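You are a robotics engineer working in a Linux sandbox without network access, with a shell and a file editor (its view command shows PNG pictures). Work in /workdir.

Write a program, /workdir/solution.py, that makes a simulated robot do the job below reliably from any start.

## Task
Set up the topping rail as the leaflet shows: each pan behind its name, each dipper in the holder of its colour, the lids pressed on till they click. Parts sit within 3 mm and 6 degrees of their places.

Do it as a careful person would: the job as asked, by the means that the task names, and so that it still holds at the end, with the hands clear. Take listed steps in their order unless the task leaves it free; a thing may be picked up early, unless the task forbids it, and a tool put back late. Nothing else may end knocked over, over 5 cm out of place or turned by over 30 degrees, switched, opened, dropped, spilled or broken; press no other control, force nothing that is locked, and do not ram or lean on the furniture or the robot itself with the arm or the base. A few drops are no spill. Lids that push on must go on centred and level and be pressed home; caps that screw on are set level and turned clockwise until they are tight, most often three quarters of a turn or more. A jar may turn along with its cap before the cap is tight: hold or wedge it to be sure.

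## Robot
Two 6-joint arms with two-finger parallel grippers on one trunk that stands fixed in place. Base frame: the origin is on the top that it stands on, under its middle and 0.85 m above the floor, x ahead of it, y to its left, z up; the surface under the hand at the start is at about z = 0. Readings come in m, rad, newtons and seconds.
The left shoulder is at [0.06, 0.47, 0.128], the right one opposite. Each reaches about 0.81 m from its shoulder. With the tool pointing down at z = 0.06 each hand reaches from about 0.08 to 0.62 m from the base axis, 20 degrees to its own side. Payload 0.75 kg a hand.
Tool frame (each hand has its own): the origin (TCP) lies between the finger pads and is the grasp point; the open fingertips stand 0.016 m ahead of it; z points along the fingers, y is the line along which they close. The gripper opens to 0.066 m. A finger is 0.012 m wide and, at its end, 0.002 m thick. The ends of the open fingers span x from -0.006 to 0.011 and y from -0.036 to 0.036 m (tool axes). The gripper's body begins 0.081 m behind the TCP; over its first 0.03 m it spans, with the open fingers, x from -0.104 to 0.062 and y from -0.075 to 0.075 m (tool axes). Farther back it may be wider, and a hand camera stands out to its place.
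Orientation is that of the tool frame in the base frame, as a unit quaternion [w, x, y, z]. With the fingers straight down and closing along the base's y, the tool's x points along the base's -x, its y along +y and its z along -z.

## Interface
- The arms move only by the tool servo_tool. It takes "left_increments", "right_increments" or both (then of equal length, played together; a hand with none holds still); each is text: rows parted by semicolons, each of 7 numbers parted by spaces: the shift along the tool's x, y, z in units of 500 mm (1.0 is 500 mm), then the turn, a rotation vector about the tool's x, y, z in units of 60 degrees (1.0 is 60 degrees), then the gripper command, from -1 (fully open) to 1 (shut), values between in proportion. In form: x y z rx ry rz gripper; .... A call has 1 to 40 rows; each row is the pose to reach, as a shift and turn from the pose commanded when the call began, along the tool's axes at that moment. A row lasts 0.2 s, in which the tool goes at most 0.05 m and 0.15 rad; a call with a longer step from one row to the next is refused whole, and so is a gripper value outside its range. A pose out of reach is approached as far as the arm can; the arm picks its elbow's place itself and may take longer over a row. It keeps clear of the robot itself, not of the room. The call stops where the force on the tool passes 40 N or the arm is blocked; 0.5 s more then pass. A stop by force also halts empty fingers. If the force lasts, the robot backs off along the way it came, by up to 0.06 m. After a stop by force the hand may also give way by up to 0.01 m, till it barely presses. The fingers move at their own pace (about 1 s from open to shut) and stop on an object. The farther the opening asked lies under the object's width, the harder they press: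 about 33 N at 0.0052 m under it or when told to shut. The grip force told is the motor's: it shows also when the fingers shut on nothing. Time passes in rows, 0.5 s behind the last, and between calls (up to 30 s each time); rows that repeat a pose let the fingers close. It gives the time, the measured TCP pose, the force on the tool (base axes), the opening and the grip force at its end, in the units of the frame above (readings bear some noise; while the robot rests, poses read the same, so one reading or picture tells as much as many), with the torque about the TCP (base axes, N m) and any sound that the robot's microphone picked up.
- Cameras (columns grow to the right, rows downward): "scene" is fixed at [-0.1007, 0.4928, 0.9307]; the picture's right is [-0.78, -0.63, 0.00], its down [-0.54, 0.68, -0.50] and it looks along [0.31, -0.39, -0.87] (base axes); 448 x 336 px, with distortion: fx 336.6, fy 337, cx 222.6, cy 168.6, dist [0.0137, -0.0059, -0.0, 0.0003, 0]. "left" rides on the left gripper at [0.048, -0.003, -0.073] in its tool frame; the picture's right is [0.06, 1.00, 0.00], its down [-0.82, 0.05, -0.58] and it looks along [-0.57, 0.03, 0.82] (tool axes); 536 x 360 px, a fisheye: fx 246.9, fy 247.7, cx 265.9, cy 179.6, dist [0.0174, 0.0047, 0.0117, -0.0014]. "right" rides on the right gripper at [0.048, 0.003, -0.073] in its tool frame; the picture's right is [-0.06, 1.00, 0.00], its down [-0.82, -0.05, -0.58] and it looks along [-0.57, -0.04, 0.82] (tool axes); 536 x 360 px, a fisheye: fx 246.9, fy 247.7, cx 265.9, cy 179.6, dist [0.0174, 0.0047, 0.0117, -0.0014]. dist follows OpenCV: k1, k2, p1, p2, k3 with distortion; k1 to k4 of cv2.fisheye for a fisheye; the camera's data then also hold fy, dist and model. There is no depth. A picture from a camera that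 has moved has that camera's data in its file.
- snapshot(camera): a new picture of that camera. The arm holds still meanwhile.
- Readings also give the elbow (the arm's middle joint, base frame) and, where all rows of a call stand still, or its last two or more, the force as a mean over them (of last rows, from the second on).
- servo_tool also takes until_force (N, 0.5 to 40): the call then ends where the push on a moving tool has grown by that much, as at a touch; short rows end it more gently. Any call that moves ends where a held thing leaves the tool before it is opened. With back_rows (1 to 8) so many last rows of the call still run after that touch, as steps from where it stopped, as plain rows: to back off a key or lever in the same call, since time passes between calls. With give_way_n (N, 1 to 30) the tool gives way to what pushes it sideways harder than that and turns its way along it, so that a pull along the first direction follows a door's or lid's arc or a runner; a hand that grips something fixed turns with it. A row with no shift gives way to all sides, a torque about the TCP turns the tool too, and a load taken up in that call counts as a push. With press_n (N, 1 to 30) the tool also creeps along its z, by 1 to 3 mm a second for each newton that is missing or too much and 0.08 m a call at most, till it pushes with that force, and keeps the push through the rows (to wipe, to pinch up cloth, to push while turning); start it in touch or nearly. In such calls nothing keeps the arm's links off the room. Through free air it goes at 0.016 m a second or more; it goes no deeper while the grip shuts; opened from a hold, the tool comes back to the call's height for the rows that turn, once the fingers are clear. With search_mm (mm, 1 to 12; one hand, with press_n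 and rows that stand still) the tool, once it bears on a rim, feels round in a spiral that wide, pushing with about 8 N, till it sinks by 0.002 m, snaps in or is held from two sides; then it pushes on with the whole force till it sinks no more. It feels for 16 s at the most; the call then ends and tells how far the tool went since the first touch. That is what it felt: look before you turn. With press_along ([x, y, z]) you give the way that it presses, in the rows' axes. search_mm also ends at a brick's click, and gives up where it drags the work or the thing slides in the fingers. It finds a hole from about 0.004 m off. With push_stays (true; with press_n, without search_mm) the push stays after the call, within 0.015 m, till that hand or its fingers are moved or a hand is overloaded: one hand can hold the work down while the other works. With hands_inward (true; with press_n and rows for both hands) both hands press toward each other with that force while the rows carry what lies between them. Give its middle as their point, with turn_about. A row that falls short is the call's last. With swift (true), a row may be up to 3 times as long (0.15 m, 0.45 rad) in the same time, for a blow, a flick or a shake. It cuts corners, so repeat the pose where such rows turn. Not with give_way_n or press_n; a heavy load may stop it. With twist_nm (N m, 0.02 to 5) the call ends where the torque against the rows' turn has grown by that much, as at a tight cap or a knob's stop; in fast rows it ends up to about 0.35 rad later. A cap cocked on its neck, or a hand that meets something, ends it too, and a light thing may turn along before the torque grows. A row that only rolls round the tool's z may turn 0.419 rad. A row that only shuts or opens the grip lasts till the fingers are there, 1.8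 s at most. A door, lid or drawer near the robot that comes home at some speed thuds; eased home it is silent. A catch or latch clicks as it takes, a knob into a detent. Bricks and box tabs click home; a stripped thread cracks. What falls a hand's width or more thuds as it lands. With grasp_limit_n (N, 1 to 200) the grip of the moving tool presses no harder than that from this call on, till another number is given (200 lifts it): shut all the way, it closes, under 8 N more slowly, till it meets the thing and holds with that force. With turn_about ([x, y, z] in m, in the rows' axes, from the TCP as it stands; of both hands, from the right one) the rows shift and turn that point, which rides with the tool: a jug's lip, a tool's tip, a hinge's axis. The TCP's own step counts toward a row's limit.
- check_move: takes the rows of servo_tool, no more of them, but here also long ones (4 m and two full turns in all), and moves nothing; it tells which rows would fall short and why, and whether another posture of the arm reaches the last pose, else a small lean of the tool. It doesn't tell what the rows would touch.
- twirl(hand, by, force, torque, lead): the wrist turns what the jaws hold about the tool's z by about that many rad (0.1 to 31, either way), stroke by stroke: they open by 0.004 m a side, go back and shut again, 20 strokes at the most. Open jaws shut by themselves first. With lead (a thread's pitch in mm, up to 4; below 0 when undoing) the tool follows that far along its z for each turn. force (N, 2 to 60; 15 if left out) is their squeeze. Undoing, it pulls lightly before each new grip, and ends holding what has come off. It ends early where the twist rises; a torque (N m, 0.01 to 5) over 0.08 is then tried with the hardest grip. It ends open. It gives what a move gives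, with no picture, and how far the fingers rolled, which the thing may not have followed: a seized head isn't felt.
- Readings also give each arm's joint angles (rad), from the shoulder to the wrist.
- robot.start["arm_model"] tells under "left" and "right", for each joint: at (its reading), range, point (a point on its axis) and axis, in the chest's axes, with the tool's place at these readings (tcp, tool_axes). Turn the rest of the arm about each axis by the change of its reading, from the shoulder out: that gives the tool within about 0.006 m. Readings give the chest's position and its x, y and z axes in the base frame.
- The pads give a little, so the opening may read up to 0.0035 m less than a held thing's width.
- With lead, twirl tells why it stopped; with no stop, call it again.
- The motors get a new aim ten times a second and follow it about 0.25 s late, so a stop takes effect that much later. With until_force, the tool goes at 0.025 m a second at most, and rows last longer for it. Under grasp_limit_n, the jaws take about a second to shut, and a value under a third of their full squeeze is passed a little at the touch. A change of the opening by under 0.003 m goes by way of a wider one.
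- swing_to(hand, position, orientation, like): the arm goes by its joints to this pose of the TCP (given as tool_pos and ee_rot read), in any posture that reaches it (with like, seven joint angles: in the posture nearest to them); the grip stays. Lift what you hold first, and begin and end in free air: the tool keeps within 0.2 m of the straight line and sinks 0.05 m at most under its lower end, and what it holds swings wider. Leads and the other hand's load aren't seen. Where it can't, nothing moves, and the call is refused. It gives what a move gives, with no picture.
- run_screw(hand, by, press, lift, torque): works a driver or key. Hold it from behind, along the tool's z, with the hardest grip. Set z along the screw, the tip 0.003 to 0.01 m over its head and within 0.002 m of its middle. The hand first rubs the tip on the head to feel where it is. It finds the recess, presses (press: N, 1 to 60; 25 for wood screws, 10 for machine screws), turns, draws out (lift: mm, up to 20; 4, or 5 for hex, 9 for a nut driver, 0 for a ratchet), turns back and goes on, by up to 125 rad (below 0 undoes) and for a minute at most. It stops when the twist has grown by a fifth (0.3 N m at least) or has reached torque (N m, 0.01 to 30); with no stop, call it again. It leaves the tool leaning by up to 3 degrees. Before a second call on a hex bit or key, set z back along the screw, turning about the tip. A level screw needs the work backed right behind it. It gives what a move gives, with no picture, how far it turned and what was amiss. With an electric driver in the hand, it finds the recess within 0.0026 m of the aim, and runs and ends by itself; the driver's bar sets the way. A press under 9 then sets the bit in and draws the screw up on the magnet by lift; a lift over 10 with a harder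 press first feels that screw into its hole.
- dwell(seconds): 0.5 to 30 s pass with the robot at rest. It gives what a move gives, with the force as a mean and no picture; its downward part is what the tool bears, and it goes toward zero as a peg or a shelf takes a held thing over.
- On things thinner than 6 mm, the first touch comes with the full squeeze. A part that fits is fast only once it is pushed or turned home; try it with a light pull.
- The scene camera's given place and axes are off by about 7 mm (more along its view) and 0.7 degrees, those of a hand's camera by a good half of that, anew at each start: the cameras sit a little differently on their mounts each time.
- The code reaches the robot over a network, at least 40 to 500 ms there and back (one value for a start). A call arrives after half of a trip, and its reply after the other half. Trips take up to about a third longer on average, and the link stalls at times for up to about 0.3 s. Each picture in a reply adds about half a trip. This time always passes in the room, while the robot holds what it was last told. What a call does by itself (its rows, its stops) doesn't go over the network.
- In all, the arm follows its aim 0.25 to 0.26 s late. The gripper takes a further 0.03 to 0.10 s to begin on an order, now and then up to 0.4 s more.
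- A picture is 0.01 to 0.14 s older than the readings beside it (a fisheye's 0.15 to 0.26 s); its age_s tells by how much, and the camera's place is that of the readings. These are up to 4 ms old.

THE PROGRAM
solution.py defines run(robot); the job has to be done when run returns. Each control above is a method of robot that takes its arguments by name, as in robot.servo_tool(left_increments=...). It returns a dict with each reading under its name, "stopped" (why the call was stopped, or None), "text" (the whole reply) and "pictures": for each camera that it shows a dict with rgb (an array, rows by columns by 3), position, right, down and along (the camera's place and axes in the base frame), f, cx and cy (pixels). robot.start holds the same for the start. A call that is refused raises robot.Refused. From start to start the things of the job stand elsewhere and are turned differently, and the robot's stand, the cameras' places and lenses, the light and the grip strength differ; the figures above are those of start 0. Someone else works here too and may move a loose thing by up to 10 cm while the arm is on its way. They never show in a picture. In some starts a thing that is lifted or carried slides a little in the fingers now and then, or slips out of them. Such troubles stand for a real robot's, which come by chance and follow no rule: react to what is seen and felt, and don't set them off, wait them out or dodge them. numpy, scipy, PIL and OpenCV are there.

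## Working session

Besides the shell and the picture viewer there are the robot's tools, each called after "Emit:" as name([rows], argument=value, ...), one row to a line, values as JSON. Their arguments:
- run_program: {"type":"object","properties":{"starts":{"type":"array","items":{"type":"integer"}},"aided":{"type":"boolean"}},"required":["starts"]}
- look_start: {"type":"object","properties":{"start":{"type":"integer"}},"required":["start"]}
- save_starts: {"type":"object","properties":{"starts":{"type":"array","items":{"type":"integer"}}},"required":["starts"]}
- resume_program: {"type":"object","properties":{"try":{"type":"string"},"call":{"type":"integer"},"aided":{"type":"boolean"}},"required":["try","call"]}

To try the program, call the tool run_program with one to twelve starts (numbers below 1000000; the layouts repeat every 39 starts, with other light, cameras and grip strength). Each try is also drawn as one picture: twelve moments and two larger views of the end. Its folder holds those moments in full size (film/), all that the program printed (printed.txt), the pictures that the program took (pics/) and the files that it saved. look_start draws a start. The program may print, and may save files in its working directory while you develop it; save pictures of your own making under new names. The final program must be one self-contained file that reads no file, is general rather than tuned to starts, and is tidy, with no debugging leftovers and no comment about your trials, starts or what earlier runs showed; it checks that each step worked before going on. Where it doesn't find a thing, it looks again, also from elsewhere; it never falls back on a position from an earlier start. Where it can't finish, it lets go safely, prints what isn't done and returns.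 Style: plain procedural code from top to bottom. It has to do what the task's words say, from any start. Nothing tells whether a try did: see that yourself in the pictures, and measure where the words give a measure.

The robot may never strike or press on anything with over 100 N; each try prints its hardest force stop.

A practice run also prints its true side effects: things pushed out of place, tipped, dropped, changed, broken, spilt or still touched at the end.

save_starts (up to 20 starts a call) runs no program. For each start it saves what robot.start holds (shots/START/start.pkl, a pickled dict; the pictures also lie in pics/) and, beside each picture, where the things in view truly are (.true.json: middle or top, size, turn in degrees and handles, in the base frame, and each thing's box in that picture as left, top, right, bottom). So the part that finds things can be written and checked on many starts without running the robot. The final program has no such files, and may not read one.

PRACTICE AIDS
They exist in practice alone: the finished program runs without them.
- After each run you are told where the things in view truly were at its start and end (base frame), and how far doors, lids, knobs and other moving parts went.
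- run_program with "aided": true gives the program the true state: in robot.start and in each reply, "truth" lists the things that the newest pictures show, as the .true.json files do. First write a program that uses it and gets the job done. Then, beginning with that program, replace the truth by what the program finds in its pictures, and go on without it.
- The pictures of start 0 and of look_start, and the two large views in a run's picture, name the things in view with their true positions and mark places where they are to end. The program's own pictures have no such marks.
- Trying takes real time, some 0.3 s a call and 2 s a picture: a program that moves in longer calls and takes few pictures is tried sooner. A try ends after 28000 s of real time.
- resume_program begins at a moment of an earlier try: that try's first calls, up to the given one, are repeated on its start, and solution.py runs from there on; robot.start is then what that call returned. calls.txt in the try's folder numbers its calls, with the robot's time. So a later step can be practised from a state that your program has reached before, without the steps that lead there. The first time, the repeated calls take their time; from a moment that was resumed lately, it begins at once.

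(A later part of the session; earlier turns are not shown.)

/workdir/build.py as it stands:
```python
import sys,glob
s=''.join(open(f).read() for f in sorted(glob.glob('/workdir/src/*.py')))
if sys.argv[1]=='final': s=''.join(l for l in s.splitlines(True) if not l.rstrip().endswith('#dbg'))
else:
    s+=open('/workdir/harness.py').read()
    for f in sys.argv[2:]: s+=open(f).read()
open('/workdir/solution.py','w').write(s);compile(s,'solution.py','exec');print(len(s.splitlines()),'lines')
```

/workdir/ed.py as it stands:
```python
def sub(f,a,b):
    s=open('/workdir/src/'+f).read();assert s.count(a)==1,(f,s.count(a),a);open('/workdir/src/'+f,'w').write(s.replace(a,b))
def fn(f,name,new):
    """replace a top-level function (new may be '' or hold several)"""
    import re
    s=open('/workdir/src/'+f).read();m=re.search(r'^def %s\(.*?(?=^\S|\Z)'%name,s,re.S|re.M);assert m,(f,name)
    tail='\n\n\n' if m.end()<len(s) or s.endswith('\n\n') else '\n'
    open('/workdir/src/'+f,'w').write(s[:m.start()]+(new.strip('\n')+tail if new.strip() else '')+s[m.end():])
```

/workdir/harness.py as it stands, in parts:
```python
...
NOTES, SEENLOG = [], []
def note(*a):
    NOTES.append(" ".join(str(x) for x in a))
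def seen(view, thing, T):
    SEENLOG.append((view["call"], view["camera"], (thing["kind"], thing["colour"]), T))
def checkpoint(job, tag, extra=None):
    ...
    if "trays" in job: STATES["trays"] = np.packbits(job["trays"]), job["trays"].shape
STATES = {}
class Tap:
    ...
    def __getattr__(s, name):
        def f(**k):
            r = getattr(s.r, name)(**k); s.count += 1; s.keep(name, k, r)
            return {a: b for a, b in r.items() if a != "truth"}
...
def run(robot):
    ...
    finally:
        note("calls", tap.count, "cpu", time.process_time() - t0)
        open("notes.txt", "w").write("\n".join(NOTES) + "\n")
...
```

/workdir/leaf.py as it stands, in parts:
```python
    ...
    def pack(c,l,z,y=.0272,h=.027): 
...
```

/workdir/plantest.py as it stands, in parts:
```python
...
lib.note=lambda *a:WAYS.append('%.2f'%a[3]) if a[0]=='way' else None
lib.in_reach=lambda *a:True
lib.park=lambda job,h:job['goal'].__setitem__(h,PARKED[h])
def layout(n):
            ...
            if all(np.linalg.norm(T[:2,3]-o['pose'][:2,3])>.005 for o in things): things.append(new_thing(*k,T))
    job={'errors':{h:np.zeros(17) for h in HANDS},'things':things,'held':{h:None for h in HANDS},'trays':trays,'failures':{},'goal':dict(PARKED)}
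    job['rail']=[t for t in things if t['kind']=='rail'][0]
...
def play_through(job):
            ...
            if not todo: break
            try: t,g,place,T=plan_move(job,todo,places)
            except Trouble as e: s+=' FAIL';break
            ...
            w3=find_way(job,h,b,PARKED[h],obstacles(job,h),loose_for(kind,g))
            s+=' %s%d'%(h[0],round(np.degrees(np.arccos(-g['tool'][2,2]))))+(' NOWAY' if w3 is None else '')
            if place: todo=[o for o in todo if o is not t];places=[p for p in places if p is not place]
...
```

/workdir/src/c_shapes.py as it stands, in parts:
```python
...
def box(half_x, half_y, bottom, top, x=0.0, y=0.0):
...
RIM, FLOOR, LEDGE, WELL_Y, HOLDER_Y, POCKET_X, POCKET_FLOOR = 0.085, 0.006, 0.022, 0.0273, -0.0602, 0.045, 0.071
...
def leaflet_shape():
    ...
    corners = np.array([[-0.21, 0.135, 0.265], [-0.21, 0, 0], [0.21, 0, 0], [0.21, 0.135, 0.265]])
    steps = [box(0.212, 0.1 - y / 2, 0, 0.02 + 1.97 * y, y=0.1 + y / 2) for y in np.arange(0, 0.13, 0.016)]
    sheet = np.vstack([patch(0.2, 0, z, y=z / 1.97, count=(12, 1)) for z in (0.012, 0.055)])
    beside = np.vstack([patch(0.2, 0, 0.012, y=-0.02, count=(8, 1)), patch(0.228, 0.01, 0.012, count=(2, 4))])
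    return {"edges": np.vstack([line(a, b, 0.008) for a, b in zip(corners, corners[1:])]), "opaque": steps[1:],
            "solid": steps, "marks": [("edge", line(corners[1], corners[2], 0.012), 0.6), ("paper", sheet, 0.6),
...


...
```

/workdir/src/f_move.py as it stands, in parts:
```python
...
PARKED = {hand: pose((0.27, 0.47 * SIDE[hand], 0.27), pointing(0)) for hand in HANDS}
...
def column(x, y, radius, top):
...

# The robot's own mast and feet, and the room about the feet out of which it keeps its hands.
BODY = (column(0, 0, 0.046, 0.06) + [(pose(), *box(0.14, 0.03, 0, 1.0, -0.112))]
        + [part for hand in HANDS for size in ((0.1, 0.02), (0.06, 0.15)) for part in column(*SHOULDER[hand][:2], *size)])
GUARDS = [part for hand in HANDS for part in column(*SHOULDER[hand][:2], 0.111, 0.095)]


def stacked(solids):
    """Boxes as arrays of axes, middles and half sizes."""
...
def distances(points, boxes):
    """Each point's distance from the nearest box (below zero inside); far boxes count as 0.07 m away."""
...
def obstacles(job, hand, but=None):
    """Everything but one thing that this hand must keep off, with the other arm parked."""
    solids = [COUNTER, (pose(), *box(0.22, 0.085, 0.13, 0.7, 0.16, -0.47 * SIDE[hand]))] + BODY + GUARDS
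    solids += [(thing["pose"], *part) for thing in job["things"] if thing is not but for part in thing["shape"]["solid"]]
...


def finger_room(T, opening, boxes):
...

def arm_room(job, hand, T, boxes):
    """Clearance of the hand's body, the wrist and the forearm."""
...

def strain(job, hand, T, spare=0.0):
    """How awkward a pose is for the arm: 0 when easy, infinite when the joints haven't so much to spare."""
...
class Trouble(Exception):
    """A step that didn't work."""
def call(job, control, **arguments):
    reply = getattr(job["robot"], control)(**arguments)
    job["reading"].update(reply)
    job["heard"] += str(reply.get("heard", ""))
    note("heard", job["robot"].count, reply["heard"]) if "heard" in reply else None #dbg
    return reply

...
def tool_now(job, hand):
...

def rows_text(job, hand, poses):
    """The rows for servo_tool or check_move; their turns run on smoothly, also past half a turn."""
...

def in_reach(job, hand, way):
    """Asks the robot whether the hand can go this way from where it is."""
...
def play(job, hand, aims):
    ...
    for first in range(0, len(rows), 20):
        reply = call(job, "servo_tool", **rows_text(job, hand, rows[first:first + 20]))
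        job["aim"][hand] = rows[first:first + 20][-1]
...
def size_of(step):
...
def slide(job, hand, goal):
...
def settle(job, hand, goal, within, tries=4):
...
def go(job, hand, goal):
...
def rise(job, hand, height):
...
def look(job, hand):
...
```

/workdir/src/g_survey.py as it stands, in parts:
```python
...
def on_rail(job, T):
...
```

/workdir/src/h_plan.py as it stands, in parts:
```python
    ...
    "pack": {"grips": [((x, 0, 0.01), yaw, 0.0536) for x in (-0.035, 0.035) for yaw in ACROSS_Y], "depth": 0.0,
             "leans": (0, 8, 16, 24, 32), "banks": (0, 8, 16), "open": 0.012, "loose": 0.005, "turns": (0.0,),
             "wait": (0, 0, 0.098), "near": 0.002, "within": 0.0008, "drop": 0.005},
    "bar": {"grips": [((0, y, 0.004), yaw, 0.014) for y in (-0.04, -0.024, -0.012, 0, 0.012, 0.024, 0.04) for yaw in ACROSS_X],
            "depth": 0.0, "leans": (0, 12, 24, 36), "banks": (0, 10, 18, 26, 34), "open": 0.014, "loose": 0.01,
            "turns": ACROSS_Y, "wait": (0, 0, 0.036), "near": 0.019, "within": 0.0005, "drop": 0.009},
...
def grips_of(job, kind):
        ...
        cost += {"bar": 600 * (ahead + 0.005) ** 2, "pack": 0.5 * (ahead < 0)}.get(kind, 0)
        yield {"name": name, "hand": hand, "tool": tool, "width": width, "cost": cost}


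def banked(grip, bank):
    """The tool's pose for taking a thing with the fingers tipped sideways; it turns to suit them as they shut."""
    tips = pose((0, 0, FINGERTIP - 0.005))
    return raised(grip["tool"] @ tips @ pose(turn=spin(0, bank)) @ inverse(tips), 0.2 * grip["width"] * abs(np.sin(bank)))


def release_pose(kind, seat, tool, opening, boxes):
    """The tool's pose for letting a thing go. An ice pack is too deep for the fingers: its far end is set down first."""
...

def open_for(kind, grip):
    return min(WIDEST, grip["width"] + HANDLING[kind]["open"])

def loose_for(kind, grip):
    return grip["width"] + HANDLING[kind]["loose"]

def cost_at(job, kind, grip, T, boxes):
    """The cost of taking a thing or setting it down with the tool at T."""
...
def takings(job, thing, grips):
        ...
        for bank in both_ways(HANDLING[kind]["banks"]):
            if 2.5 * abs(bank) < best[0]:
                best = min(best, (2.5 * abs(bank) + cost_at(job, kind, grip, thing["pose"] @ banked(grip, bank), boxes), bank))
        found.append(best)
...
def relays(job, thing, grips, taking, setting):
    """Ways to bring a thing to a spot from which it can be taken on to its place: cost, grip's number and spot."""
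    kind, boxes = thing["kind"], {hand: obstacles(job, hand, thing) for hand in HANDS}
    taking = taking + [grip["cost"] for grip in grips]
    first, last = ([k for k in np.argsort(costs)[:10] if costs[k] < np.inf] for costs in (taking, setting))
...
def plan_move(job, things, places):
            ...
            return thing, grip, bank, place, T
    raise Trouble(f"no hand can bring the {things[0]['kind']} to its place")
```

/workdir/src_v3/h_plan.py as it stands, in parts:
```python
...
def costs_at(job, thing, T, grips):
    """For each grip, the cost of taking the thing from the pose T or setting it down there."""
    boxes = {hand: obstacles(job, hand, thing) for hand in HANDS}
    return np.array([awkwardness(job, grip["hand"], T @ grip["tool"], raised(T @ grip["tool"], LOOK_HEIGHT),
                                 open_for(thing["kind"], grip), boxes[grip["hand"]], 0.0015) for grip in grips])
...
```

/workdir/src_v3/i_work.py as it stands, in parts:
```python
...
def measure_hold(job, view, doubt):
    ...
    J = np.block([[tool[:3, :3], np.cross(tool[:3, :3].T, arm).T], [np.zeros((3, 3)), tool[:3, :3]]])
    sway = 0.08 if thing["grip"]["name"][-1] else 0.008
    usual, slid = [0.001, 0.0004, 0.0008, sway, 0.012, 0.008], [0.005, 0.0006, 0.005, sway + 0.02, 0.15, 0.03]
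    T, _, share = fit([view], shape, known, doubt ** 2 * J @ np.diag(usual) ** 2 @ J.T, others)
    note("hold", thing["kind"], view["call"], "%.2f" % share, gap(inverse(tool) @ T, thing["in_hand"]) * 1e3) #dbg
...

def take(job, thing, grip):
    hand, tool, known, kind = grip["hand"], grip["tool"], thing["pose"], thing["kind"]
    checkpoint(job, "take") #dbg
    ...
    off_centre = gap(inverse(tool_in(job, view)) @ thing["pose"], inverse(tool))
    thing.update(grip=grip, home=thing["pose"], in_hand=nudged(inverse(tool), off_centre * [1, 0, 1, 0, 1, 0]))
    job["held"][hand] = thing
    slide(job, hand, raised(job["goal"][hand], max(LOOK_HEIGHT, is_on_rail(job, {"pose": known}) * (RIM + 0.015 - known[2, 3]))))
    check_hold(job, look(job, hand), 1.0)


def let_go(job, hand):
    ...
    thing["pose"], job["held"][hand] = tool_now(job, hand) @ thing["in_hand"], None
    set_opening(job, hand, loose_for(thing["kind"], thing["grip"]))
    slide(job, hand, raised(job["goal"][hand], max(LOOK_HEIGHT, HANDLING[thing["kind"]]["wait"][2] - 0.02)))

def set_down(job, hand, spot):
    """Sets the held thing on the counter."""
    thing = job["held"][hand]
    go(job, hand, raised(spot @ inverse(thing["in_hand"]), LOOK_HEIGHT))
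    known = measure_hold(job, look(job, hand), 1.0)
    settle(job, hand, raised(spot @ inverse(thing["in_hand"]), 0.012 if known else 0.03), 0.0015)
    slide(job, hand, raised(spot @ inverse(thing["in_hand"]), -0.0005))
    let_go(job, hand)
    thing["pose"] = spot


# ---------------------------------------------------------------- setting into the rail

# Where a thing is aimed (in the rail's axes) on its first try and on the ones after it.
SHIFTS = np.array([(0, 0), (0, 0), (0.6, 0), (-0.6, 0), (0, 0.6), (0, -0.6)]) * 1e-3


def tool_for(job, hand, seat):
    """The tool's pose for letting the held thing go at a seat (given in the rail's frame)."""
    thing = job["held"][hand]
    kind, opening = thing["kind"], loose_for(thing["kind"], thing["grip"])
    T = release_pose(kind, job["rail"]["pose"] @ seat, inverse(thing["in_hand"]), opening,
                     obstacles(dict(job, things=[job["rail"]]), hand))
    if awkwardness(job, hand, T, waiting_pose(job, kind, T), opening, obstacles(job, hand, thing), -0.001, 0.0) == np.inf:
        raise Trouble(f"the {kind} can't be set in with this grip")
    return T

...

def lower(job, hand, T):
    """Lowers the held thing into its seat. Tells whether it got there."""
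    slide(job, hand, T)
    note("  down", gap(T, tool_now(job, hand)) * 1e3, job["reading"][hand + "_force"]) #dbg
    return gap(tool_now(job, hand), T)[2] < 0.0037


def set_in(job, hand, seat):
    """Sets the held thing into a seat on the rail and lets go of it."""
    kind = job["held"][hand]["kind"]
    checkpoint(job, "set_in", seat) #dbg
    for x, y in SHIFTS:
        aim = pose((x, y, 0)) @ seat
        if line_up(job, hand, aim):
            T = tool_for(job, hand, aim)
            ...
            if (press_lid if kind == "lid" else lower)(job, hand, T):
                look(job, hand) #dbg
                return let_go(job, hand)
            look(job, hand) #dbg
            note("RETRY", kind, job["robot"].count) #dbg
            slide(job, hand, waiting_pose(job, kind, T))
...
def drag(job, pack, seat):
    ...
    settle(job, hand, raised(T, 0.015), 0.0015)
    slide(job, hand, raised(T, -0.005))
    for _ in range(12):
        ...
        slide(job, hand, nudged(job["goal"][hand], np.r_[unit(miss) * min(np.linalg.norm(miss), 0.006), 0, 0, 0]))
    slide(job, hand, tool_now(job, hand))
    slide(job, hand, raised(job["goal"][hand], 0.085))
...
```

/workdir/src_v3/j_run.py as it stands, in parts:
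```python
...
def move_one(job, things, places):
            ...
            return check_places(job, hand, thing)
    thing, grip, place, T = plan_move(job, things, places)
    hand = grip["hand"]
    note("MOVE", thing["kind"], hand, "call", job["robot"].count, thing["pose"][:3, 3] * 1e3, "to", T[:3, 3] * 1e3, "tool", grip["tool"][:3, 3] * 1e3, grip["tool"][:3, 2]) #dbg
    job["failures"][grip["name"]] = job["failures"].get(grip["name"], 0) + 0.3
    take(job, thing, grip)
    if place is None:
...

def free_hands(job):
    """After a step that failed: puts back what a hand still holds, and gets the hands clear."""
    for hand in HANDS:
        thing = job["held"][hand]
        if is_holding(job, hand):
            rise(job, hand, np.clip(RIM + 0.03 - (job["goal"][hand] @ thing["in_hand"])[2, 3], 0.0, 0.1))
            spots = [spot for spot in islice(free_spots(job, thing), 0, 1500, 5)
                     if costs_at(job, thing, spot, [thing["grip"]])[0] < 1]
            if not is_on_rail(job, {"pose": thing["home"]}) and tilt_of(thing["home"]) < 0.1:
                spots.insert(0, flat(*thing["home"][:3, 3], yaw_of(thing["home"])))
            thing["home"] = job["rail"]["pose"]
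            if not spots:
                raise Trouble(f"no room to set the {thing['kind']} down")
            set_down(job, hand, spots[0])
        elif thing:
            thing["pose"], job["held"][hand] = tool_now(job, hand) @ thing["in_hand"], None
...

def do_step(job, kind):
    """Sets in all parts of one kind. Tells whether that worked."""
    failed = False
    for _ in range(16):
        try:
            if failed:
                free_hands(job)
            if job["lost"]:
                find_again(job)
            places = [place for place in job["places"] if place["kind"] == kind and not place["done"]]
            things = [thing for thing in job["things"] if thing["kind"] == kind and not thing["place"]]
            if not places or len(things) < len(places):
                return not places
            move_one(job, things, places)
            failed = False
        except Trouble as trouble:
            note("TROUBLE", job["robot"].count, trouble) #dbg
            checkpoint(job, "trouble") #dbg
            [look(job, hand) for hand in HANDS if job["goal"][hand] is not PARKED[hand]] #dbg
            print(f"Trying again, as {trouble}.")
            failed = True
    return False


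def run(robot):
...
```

```bash
cd /workdir && python3 - <<'E'
from ed import *
fn('f_move.py','rows_text','''
def rows_text(job, hand, poses, opening):
    """The rows for servo_tool or check_move; their turns run on smoothly, also past half a turn."""
    grip, rows, last = np.clip(1 - 2 * opening / WIDEST, -1, 1), [], np.zeros(3)
    for T in poses:
        shift, turn = gap(inverse(job["aim"][hand]) @ T, pose()).reshape(2, 3)
        last = min((turn, turn - 2 * np.pi * unit(turn)), key=lambda other: np.linalg.norm(other - last))
        rows.append(" ".join(f"{v:.5f}" for v in (*shift / 0.5, *np.degrees(last) / 60, grip)))
    return {hand + "_increments": ";".join(rows)}
''')
fn('f_move.py','in_reach','''
def in_reach(job, hand, way, opening):
    """Asks the robot whether the hand can go this way from where it is."""
    rows = rows_text(job, hand, [tool_at(hand, motor_joints(hand, T, job["errors"][hand])) for T in way], opening)
    text = call(job, "check_move", **rows)["text"]
    note("REACH", len(way), text[:12], text[text.find("("):][:100]) if "short" in text else None #dbg
    return "short" not in text
''')
sub('f_move.py','**rows_text(job, hand, rows[first:first + 20]))','**rows_text(job, hand, rows[first:first + 20], job["opening"][hand]))')
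sub('f_move.py','''    reply = getattr(job["robot"], control)(**arguments)
''','''    try:
        reply = getattr(job["robot"], control)(**arguments)
    except job["robot"].Refused as refusal:
        raise Trouble(f"the robot refused: {refusal}") from None
''')
sub('i_work.py','''    sway = 0.08 if thing["grip"]["name"][-1] else 0.008
    usual, slid = [0.001, 0.0004, 0.0008, sway, 0.012, 0.008], [0.005, 0.0006, 0.005, sway + 0.02, 0.15, 0.03]
''','''    usual, slid = [0.001, 0.0004, 0.0008, 0.008, 0.012, 0.008], [0.005, 0.0006, 0.005, 0.03, 0.15, 0.03]
''')
sub('i_work.py','''def take(job, thing, grip):
    hand, tool, known, kind = grip["hand"], grip["tool"], thing["pose"], thing["kind"]''','''def take(job, thing, grip, bank):
    hand, tool, known, kind = grip["hand"], banked(grip, bank), thing["pose"], thing["kind"]''')
sub('i_work.py','''in_hand=nudged(inverse(tool), off_centre''','''in_hand=nudged(inverse(grip["tool"]), off_centre''')
sub('i_work.py','''    check_hold(job, look(job, hand), 1.0)

''','''    check_hold(job, look(job, hand), 1 + 8 * abs(bank))

''')
fn('i_work.py','set_down','''
def set_down(job, hand, spot):
    """Sets the held thing on the counter: at spot or, where the hand has no room there, at a free spot near it."""
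    thing = job["held"][hand]
    boxes = {hand: obstacles(job, hand, thing)}

    def cost(T):
        return cost_at(job, thing["kind"], thing["grip"], T @ inverse(thing["in_hand"]), boxes)

    for _ in range(3):
        if is_on_rail(job, {"pose": spot}) or cost(spot) == np.inf:
            spots = [(cost(T) + 3 * size_of(gap(T, spot)), T) for T in free_spots(job, thing)]
            least, spot = min(spots, key=lambda entry: entry[0], default=(np.inf, None))
            if least == np.inf:
                break
        go(job, hand, raised(spot @ inverse(thing["in_hand"]), LOOK_HEIGHT))
        view = look(job, hand)
        known = measure_hold(job, view, 1.0)
        if cost(spot) < np.inf:
            settle(job, hand, raised(spot @ inverse(thing["in_hand"]), 0.012 if known else 0.03), 0.0015)
            slide(job, hand, raised(spot @ inverse(thing["in_hand"]), -0.0005))
            let_go(job, hand)
            thing["pose"] = spot
            return
    raise Trouble(f"there is no room to set the {thing['kind']} down")
''')
fn('i_work.py','lower','''
def lower(job, hand, T):
    """Lowers the held thing into its seat. Tells whether it got far enough to be let go."""
    thing = job["held"][hand]
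    seated = T @ thing["in_hand"]
    slide(job, hand, T)
    note("  down", gap(T, tool_now(job, hand)) * 1e3, job["reading"][hand + "_force"]) #dbg
    if gap(tool_now(job, hand), T)[2] < 0.0025:
        return True
    check_hold(job, look(job, hand), 1.0)
    hull = thing["shape"]["hull"]
    note("  high", (carry(thing["pose"], hull) - carry(seated, hull))[:, 2].max() * 1e3) #dbg
    return (carry(thing["pose"], hull) - carry(seated, hull))[:, 2].max() < HANDLING[thing["kind"]]["drop"]
''')
sub('i_work.py','''                look(job, hand) #dbg
                return let_go(job, hand)
            look(job, hand) #dbg
''','''                look(job, hand) if kind in ("lid", "dipper") else None #dbg
                return let_go(job, hand)
            look(job, hand) if kind == "lid" else None #dbg
''')
s=open('src/i_work.py').read()
a=s.index('    slide(job, hand, raised(T, -0.005))');b=s.index('    slide(job, hand, tool_now(job, hand))')
s=s[:a]+'''    slide(job, hand, raised(T, -0.0035))
    wanted, start = (carry(goal, point) - carry(pack["pose"], point)) * [1, 1, 0], None
    for turn in range(12):
        view = look(job, hand)
        rail = rail_in(job, view)
        if rail is None or np.linalg.norm(gap(job["goal"][hand], tool_now(job, hand))[:2]) > 0.012:
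            break
        move_rail(job, rail)
        locate(job, pack, view, pack["pose"])
        start = carry(on_rail(job, pack["pose"]), point) if start is None else start
        miss = wanted - (carry(pack["pose"], point) - carry(rail, start)) * [1, 1, 0]
        note("drag", miss * 1e3, gap(job["goal"][hand], tool_now(job, hand)) * 1e3, job["reading"][hand + "_force"]) #dbg
        if miss @ unit(wanted) < 0.0008:
            break
        stride = min(np.linalg.norm(miss), 0.006) + 0.002 * (turn == 0)
        slide(job, hand, nudged(job["goal"][hand], np.r_[stride * unit(miss), 0, 0, 0]))
'''+s[b:]
open('src/i_work.py','w').write(s)
sub('j_run.py','''    thing, grip, place, T = plan_move(job, things, places)''','''    thing, grip, bank, place, T = plan_move(job, things, places)''')
sub('j_run.py','''grip["tool"][:3, 2]) #dbg''','''grip["tool"][:3, 2], "bank", round(np.degrees(bank))) #dbg''')
sub('j_run.py','''0) + 0.3
    take(job, thing, grip)''','''0) + 0.6
    take(job, thing, grip, bank)''')
sub('j_run.py','-= 0.3','-= 0.6')
fn('j_run.py','free_hands','''
def free_hands(job):
    """After a step that failed: puts back what a hand still holds, and gets the hands clear."""
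    for hand in HANDS:
        thing = job["held"][hand]
        if is_holding(job, hand):
            rise(job, hand, np.clip(RIM + 0.03 - (job["goal"][hand] @ thing["in_hand"])[2, 3], 0.0, 0.1))
            home, thing["home"] = thing["home"], job["rail"]["pose"]
            set_down(job, hand, flat(*home[:3, 3], yaw_of(home)) if tilt_of(home) < 0.1 else thing["home"])
        elif thing:
            thing["pose"], job["held"][hand] = tool_now(job, hand) @ thing["in_hand"], None
            forget(job, thing)
        if job["goal"][hand][2, 3] < 0.16:
            rise(job, hand, 0.17 - job["goal"][hand][2, 3])
''')
fn('j_run.py','do_step','''
def do_step(job, kind):
    """Sets in all parts of one kind. Tells whether that worked."""
    failed, troubles = False, 0
    for _ in range(20):
        try:
            if failed:
                free_hands(job)
            if job["lost"]:
                find_again(job)
            places = [place for place in job["places"] if place["kind"] == kind and not place["done"]]
            things = [thing for thing in job["things"] if thing["kind"] == kind and not thing["place"]]
            if not places or len(things) < len(places) or troubles > 8:
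                return not places
            move_one(job, things, places)
            failed = False
        except Trouble as trouble:
            note("TROUBLE", job["robot"].count, trouble) #dbg
            checkpoint(job, "trouble") #dbg
            [look(job, hand) for hand in HANDS if job["goal"][hand] is not PARKED[hand]] #dbg
            print(f"Trying again, as {trouble}.")
            failed, troubles = True, troubles + 1 + 2 * ("no hand can" in str(trouble))
    return False
''')
sub('h_plan.py','''    raise Trouble(f"no hand can bring''','''    for thing in things:
        forget(job, thing)
    raise Trouble(f"no hand can bring''')
s=open('harness.py').read()
s=s.replace('def seen(view','real_print = print\ndef print(*a):\n    (note if str(a[0]).startswith("Trying") else real_print)(*a)\ndef seen(view')
s=s.replace('''            r = getattr(s.r, name)(**k); s.count += 1;''','''            t = time.time(); r = getattr(s.r, name)(**k); WALL[name] = WALL.get(name, 0) + time.time() - t; s.count += 1;''').replace('STATES = {}','STATES, WALL = {}, {}')
s=s.replace('"cpu", time.process_time() - t0)','"cpu %.0f" % (time.process_time() - t0), {k: round(v) for k, v in WALL.items()})')
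s=s.replace('''    NOTES.append(" ".join(str(x) for x in a))''','''    NOTES.append(" ".join(str(x) for x in a))
    open("notes.txt", "a").write(NOTES[-1] + "\\n")''')
open('harness.py','w').write(s)
s=open('plantest.py').read()
s=s.replace("t,g,place,T=plan_move","t,g,bank,place,T=plan_move").replace("s+=' %s%d'%(h[0],round(np.degrees(np.arccos(-g['tool'][2,2]))))","s+=' %s%d'%(h[0],round(np.degrees(np.arccos(-g['tool'][2,2]))))+('b%d'%round(np.degrees(bank)) if bank else '')").replace("'failures':{},","'failures':{},'lost':[],")
s=s.replace("lib.in_reach=","lib.forget=lambda *a:None\nlib.in_reach=")
open('plantest.py','w').write(s)
E
export OMP_NUM_THREADS=1 OPENBLAS_NUM_THREADS=1; (timeout 550 python3 plantest.py "[28,3,19,1,2,7,21,35]" > p0.txt 2>&1 &) ; timeout 550 python3 plantest.py "[0,4,5,6,8,9,10,11]" > p1.txt 2>&1; sleep 5; cat p0.txt p1.txt
```

```text
28 pack: l8 r24 | bar: r24b-26 FAIL | pan: l0 l10 l30 | lid: r0 r0 r0 | dipper: r0 r0 r0 25s 0 ['0.30']
3 pack: r8 l8 | bar: r12 r12b-26 | pan: l10 l0>(13,0) r0 l0>(13,0) r0 | lid: r0 r0 r0 | dipper: r0 r0 r15 26s 0 []
19 pack: l8 r24b8 | bar: r12 r0b-10 | pan: l10 l10 l30 | lid: r0 r12 r24 | dipper: r15 r30 r45 30s 0 ['0.55']
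1 pack: l8 l32 | bar: r12 r24b-10 | pan: l0 l10 l30 | lid: r0 r12 r24 | dipper: r15 r30 r45 21s 0 []
2 pack: l16 l32 | bar: r12 r12>(13,0) l0 | pan: l10 l10 l0>(13,0) r10 | lid: r12 r24 r0>(13,0) l0 | dipper: r0 r15 r30 39s 0 []
7 pack: l16 l0>(13,0) r16 | bar: r0 r12 | pan: l0 l30 l0>(13,0) r0 | lid: r0 r0 r12 | dipper: r0 r0 r15 29s 0 []
21 pack: r8 l8 | bar: r12 l12 | pan: l0 l0 l30 | lid: r0 r24 r36 | dipper: r0 r15 r30 24s 0 []
35 pack: l16 r16 | bar: r36 r12 | pan: l0 l10 l0>(13,0) r0 | lid: r0 r24 r36 | dipper: r0 r15 r30 23s 0 []
0 pack: r16 l24b-16 | bar: r12b-26 l36 | pan: l0 l10 l0>(13,0) r0 | lid: r0 r24 r36 | dipper: r0 r15 r30 25s 0 []
4 pack: l16 r8 | bar: l12 r24 | pan: l0 l10 l0>(13,0) r10 | lid: r0 r24 r0>(13,0) l0 | dipper: r0 r15 r30 25s 0 []
5 pack: l16 l24 | bar: l0 r12 | pan: l0 l10 l30 | lid: r0 r24 r0>(13,0) l0 | dipper: r0 r15 r30 19s 0 []
6 pack: l8 r16b-8 | bar: r0 l12 | pan: l0 l30 l0>(13,0) r0 | lid: r0 r12 r36 | dipper: r0 r0 r30 20s 0 []
8 pack: r16 r16b8 | bar: r0 r0 | pan: l20 l0>(13,0) r0 l0>(13,0) r0 | lid: r0 r0 r12 | dipper: r0 r0 r0 27s 0 []
9 pack: r16 r8 | bar: r0 r0b-26 | pan: l30 l0>(13,0) r0 l0>(13,0) r0 | lid: r0 r0 r12 | dipper: r0 r0 r0 31s 0 []
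10 pack: r24 l8 | bar: r0 r12b-26 | pan: l20 l0>(13,0) r10 l0>(13,0) r0 | lid: r0 r0 r24 | dipper: r0 r0 r15 26s 0 []
11 pack: l24 l8 | bar: l0 r12b-26 | pan: l0 l20 l10>(13,0) r0 | lid: r0 r12 r36 | dipper: r15 r30 r0>(11,0) l0 39s 0 ['0.30', '0.30', '0.30']
```

```bash
cd /workdir && python3 - <<'E'
from ed import *
fn('h_plan.py','banked','''
def banked(grip, bank):
    """The tool's pose for taking a thing with the fingers tipped sideways; it turns to suit them as they shut."""
    tips = pose((0, 0, FINGERTIP - 0.005))
    lift = max(0.0, (grip["open"] / 2 + 0.002) * abs(np.sin(bank)) - (0.007 if grip["name"][0] == "pack" else 0.002))
    return raised(grip["tool"] @ tips @ pose(turn=spin(0, bank)) @ inverse(tips), lift)
''')
fn('h_plan.py','open_for','')
fn('h_plan.py','loose_for','')
sub('h_plan.py','''"width": width, "cost": cost}''','''"width": width, "cost": cost,
               "open": min(WIDEST, width + rules["open"]), "loose": width + rules["loose"]}''')
import re,glob
for f in glob.glob('src/*.py')+['plantest.py']:
    s=open(f).read()
    s=re.sub(r'open_for\(kind, ?(grip|g)\)',r'\1["open"]',s);s=re.sub(r'loose_for\(kind, ?(grip|g)\)',r'\1["loose"]',s)
    s=s.replace('loose_for(thing["kind"], thing["grip"])','thing["grip"]["loose"]')
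    s=s.replace('cost_at(job, kind, ','cost_at(job, ').replace('cost_at(job, thing["kind"], ','cost_at(job, ')
    open(f,'w').write(s)
sub('h_plan.py','''    kind, boxes = thing["kind"], {hand: obstacles(job, hand, thing) for hand in HANDS}
    taking =''','''    boxes = {hand: obstacles(job, hand, thing) for hand in HANDS}
    taking =''')
sub('h_plan.py','"banks": (0, 8, 16), "open": 0.012','"banks": (0, 8), "open": 0.012')
sub('h_plan.py','"banks": (0, 10, 18, 26, 34), "open": 0.014','"banks": (0, 10, 15, 20, 26, 33), "open": 0.011')
sub('h_plan.py','''            if 2.5 * abs(bank) < best[0]:
                best = min(best, (2.5 * abs(bank) + cost_at(job, grip, thing["pose"] @ banked(grip, bank), boxes), bank))''','''            cost = abs(bank) + 7 * bank ** 2
            if cost < best[0]:
                best = min(best, (cost + cost_at(job, grip, thing["pose"] @ banked(grip, bank), boxes), bank))''')
E
cat > t.py <<'E'
from plantest import *
job=layout(28);b=[t for t in job['things'] if t['kind']=='bar' and t['pose'][0,3]<.1][0];print(b['pose'][:3,3],np.degrees(yaw_of(b['pose'])))
boxes=obstacles(job,'right',b);R=[]
for g in grips_of(job,'bar'):
    if g['hand']=='left': continue
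    for bank in both_ways(HANDLING['bar']['banks']):
        T=b['pose']@banked(g,bank)
        R.append((min(finger_room(T,g['open'],boxes),arm_room(job,'right',T,boxes)),finger_room(T,g['open'],boxes),arm_room(job,'right',T,boxes),strain(job,'right',T,.1),strain(job,'right',T,0),g['name'][2][1],np.degrees(g['name'][3]),np.degrees(g['name'][4]),np.degrees(bank),joints_at('right',T)))
for r in sorted(R,key=lambda r:-r[0])[:14]: print(np.array(r[1:3])*1e3,np.array(r[3:9]),r[9])
E
export OMP_NUM_THREADS=1 OPENBLAS_NUM_THREADS=1; python3 t.py
```

```text
[ 0.07 -0.34  0.  ] -95.0
[ 2.68 25.85] [ 0.    0.   -0.04 90.   36.   33.  ] [ 2.04  0.19  2.36 -0.13  1.41  2.4 ]
[2.68 7.49] [  0.     0.    -0.04 -90.   -36.   -33.  ] [ 2.05  0.21  2.35 -0.12  1.4  -0.74]
[ 2.49 34.47] [ 0.    0.   -0.04 90.   24.   33.  ] [ 1.94  0.1   2.41 -0.07  1.33  2.19]
[ 2.49 33.26] [  0.     0.    -0.04 -90.   -24.   -33.  ] [ 1.95  0.11  2.4  -0.06  1.33 -0.94]
[ 2.31 33.36] [ 0.    0.   -0.04 90.   12.   33.  ] [1.81 0.03 2.45 0.01 1.27 1.95]
[ 2.31 33.56] [  0.     0.    -0.04 -90.   -12.   -33.  ] [ 1.82  0.04  2.44  0.02  1.27 -1.18]
[ 2.25 34.87] [ 0.    0.   -0.04 90.   36.   26.  ] [ 2.11  0.13  2.41 -0.18  1.35  2.45]
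[ 2.25 12.58] [  0.     0.    -0.04 -90.   -36.   -26.  ] [ 2.12  0.15  2.4  -0.17  1.34 -0.68]
[ 2.14 26.78] [ 0.    0.   -0.04 90.    0.   33.  ] [ 1.66 -0.    2.48  0.1   1.23  1.68]
[ 2.14 30.24] [  0.     0.    -0.04 -90.     0.   -33.  ] [ 1.68  0.    2.48  0.11  1.23 -1.44]
[ 2.09 29.81] [ 0.    0.   -0.04 90.   24.   26.  ] [ 1.99  0.02  2.46 -0.11  1.26  2.25]
[ 2.09 29.75] [  0.     0.    -0.04 -90.   -24.   -26.  ] [ 2.01  0.03  2.46 -0.1   1.25 -0.89]
[1.99 4.54] [  0.     0.    -0.04  90.   -12.    33.  ] [ 1.5  -0.    2.5   0.2   1.24  1.41]
[ 1.99 22.37] [  0.     0.    -0.04 -90.    12.   -33.  ] [ 1.52 -0.    2.5   0.21  1.24 -1.72]
```

```bash
cd /workdir && python3 - <<'E'
from ed import *
sub('f_move.py','''# The robot's own mast and feet, and the room about the feet out of which it keeps its hands.
''','''# The robot's own mast and feet.
''')
sub('f_move.py','''GUARDS = [part for hand in HANDS for part in column(*SHOULDER[hand][:2], 0.111, 0.095)]
''','')
sub('f_move.py',' + BODY + GUARDS',' + BODY')
sub('f_move.py','''def arm_room(''','''def foot_room(hand, T, opening):
    """How far the fingers are from the room about the arm's foot that the robot keeps them out of."""
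    points = carry(T, np.vstack([finger_points(opening, side) for side in (-1, 1)]))
    return np.linalg.norm(points[points[:, 2] < 0.095, :2] - SHOULDER[hand][:2], axis=1).min(initial=1) - 0.111


def arm_room(''')
fn('h_plan.py','cost_at','''
def cost_at(job, grip, T, boxes):
    """The cost of taking a thing or setting it down with the tool at T."""
    hand, opening = grip["hand"], grip["open"]
    cost = awkwardness(job, hand, T, raised(T, LOOK_HEIGHT), opening, boxes[hand], 0.0015)
    return cost if cost == np.inf else cost + 250 * max(0.0, 0.012 - foot_room(hand, T, opening))
''')
E
export OMP_NUM_THREADS=1 OPENBLAS_NUM_THREADS=1; (timeout 570 python3 plantest.py "[28,3,19,1,2,7,12,13,14,15,16,17,18,20,22,23]" > p0.txt 2>&1 &) ; timeout 570 python3 plantest.py "[24,25,26,27,29,30,31,32,33,34,36,37,38,0,9,11]" > p1.txt 2>&1; sleep 5; cat p0.txt p1.txt
```

```text
28 pack: l16b8 r24 | bar: r0b-20 r24b-20 | pan: l0 l10 l30 | lid: r0 r0 r0 | dipper: r0 r0 r0 37s 0 ['0.30']
3 pack: r8 l8 | bar: r0 r0b20 | pan: l10 l0>(13,0) r0 l0>(13,0) r0 | lid: r0 r0 r0 | dipper: r0 r0 r15 29s 0 []
19 pack: l8 r24b8 | bar: r12 r0b-15 | pan: l10 l10 l30 | lid: r0 r12 r24 | dipper: r15 r30 r45 31s 0 ['0.55']
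1 pack: l8 l32 | bar: r0 r24b-10 | pan: l0 l10 l30 | lid: r0 r12 r24 | dipper: r15 r30 r45 24s 0 []
2 pack: l16 l32 | bar: r12 r12>(13,0) l0 | pan: l10 l10 l0>(13,0) r10 | lid: r12 r24 r0>(13,0) l0 | dipper: r0 r15 r30 41s 0 []
7 pack: l16 l0>(13,0) r16 | bar: r0 r12 | pan: l0 l30 l0>(13,0) r0 | lid: r0 r0 r12 | dipper: r0 r0 r15 23s 0 []
12 pack: l8 l0>(13,0) r16 | bar: r0 r12 | pan: l10 l0>(13,0) r0 l10>(13,0) r0 | lid: r0 r0 r24 | dipper: r0 r0 r15 30s 0 []
13 pack: l8 r8b-8 | bar: r0 r36 | pan: l10 l0>(13,0) r0 l0>(13,0) r0 | lid: r0 r0 r24 | dipper: r0 r0 r15 34s 0 []
14 pack: r8 l32 | bar: r0 r36 | pan: l20 l0>(13,0) r10 l0>(13,0) r0 | lid: r12 r0 r24 | dipper: r0 r0 r15 30s 0 []
15 pack: l8 r8 | bar: l0 r12 | pan: l0 l10 l0>(13,0) r10 | lid: r0 r24 r12>(13,0) l0 | dipper: r0 r15 r30 28s 0 []
16 pack: r8b8 r8b-8 | bar: r0 r12 | pan: l20 l0>(13,0) r0 l0>(13,0) r0 | lid: r0 r0 r12 | dipper: r0 r0 r0 27s 0 []
17 pack: l16 r8 | bar: r12 r36 | pan: l0 l10 l0>(13,0) r0 | lid: r12 r24 r36 | dipper: r0 r15 r30 22s 0 []
18 pack: l16 r8 | bar: l0 r12 | pan: l0 l10 l10>(13,0) r0 | lid: r0 r24 r12>(13,0) l0 | dipper: r0 r15 r30 21s 0 []
20 pack: l16 l32 | bar: l0 r12 | pan: l0 l10 l0>(13,0) r0 | lid: r0 r24 r0>(13,0) l0 | dipper: r0 r15 r30 26s 0 []
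22 pack: r16 l8 | bar: r0 r12b-10 | pan: l10 l0>(13,0) r0 l0>(13,0) r0 | lid: r0 r0 r24 | dipper: r0 r0 r15 27s 0 []
24 pack: r24 l8 | bar: r0 r12 | pan: l10 l0>(13,0) r0 l0>(13,0) r0 | lid: r0 r0 r24 | dipper: r0 r0 r15 22s 0 []
25 pack: r8 l8 | bar: r0 r12 | pan: l10 l0>(13,0) r10 l0>(13,0) r0 | lid: r0 r12 r24 | dipper: r0 r0 r15 20s 0 []
26 pack: r8 l8 | bar: r0 r36 | pan: l10 l0>(13,0) r0 l0>(13,0) r0 | lid: r0 r0 r24 | dipper: r0 r0 r15 25s 0 []
27 pack: l8 r8b-8 | bar: r12 r36 | pan: l0 l30 l0>(13,0) r0 | lid: r0 r24 r36 | dipper: r0 r0 r30 19s 0 []
29 pack: l16 r8 | bar: r12 l24b15 | pan: l0 l10 l10>(13,0) r10 | lid: r12 r24 r12>(13,0) l0 | dipper: r0 r15 r30 23s 0 []
30 pack: r24b-8 l8 | bar: l12 r12 | pan: l0 l10 l10>(13,0) r10 | lid: r12 r24 r0>(13,0) l0 | dipper: r0 r15 r30 25s 0 []
31 pack: r8 l8 | bar: r0 l12 | pan: l10 l30 l0>(13,0) r0 | lid: r0 r12 r36 | dipper: r0 r0 r30 22s 0 []
32 pack: l16 r16 | bar: r0 r36 | pan: l0 l20 l0>(13,0) r0 | lid: r0 r12 r24 | dipper: r0 r0 r15 21s 0 []
33 pack: r8b-8 r8 | bar: r12b-10 r0 | pan: l20 l0>(13,0) r0 l0>(13,0) r0 | lid: r0 r0 r0 | dipper: r0 r0 r0 24s 0 []
34 pack: l16 r16b8 | bar: r12 l36b-10 | pan: l0 l10 l0>(13,0) r10 | lid: r0 r24 r0>(13,0) l0 | dipper: r0 r15 r30 25s 0 []
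36 pack: l16 r16 | bar: r12 r12>(13,0) l0 | pan: l0 l10 l30 | lid: r0 r24 r36 | dipper: r0 r15 r30 38s 0 []
37 pack: r8 l16 | bar: r12 r0 | pan: l0 l0>(11,-6) r0 l0>(11,-6) r0 | lid: r0 r0 r12 | dipper: r0 r0 r0 34s 0 []
38 pack: l16 r8b-8 | bar: l0 r0 | pan: l0 l20 l0>(13,0) r0 | lid: r0 r12 r36 | dipper: r0 r0 r30 26s 0 []
0 pack: l16 FAIL | bar: l36 r36 | pan: l0 l10 l0>(13,0) r0 | lid: r0 r24 r36 | dipper: r0 r15 r30 25s 0 []
9 pack: r16 r8 | bar: r0 r0b-20 | pan: l30 l0>(13,0) r0 l0>(13,0) r0 | lid: r0 r0 r12 | dipper: r0 r0 r0 30s 0 []
11 pack: l24 l8 | bar: r0 r36 | pan: l0 l20 l10>(13,0) r0 | lid: r0 r12 r36 | dipper: r15 r30 r0>(11,0) l0 49s 0 ['0.30', '0.30', '0.30']
```

```bash
cd /workdir && python3 - <<'E'
from ed import *
sub('c_shapes.py','''    steps = [box(0.212, 0.1 - y / 2, 0, 0.02 + 1.97 * y, y=0.1 + y / 2) for y in np.arange(0, 0.13, 0.016)]
''','''    fronts = np.r_[np.arange(0, 0.08, 0.008), 0.08, 0.1, 0.12, 0.14]
    steps = [box(0.212, 0.1 - y / 2, 0, 1.97 * back, y=0.1 + y / 2) for y, back in zip(fronts, fronts[1:])]
''')
sub('c_shapes.py','"opaque": steps[1:],','"opaque": steps[2::2],')
sub('h_plan.py','"banks": (0, 8), "open": 0.012','"banks": (0, 7, 13), "open": 0.012')
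sub('h_plan.py','(0.007 if grip','(0.008 if grip')
E
cat > movetest.py <<'E'
from plantest import *
rnd=np.random.default_rng(int(sys.argv[1]));t0=time.time();N=0
while time.time()-t0<float(sys.argv[2]):
    n=int(rnd.integers(39)) if N else 0;job=layout(n);kind=['pack','bar','lid','pan','dipper'][rnd.integers(5)] if N else 'pack'
    for k in PLACES:
        if k==kind: break
        for c,T in PLACES[k]:
            t=next(t for t in job['things'] if t['kind']==k and t['colour']==c and not t['place']);t['pose']=job['rail']['pose']@T;t['place']=1
    todo=[t for t in job['things'] if t['kind']==kind];t=todo[rnd.integers(len(todo))]
    boxes=stacked(BODY+[(o['pose'],*p) for o in job['things'] if o is not t for p in o['shape']['solid']])
    for _ in range(200 if N else 0):
        a=rnd.uniform(0,7);T=nudged(t['pose'],np.r_[rnd.uniform(.04,.1)*np.array([np.cos(a),np.sin(a)]),0,0,0,rnd.uniform(-.35,.35)])
        if .012<distances(carry(T,t['shape']['hull']),boxes).min()<.035 and T[0,3]>.05: t['pose']=T;break
    if not N: t=max(todo,key=lambda t:t['pose'][0,3])
    places=[{'colour':c,'pose':T} for c,T in PLACES[kind] if c==t['colour']];N+=1
    try:
        _,g,bank,place,T=plan_move(job,[t],places)
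        if not N-1: print('layout0',np.degrees(bank))
    except Trouble: print('FAIL',n,kind,t['pose'][:2,3],round(np.degrees(yaw_of(t['pose']))),sorted([(round(1e3*distances(carry(t['pose'],t['shape']['hull']),stacked([(o['pose'],*p) for p in o['shape']['solid']])).min()),o['kind']) for o in job['things'] if o is not t])[:3],flush=True)
print(N)
E
export OMP_NUM_THREADS=1 OPENBLAS_NUM_THREADS=1; (timeout 570 python3 movetest.py 1 200 > p0.txt 2>&1 &) ; timeout 570 python3 movetest.py 2 200 > p1.txt 2>&1; sleep 15; cat p0.txt p1.txt
```

```text
layout0 -13.0
FAIL 9 bar [ 0.52 -0.04] 1 [(17, 'leaflet'), (70, 'bar'), (70, 'dipper')]
91
layout0 -13.0
FAIL 33 pack [ 0.42 -0.09] 84 [(12, 'rail'), (25, 'bar'), (70, 'bar')]
102
```

```bash
cd /workdir && cat > x4.py <<'E'

real_do_step = do_step
def do_step(job, kind):
    ok = real_do_step(job, kind)
    if not ok and kind in ("lid",):
        try: free_hands(job)
        except Trouble: pass
        return True
    return ok
E
python3 build.py dev x4.py
```

```text
1912 lines
```

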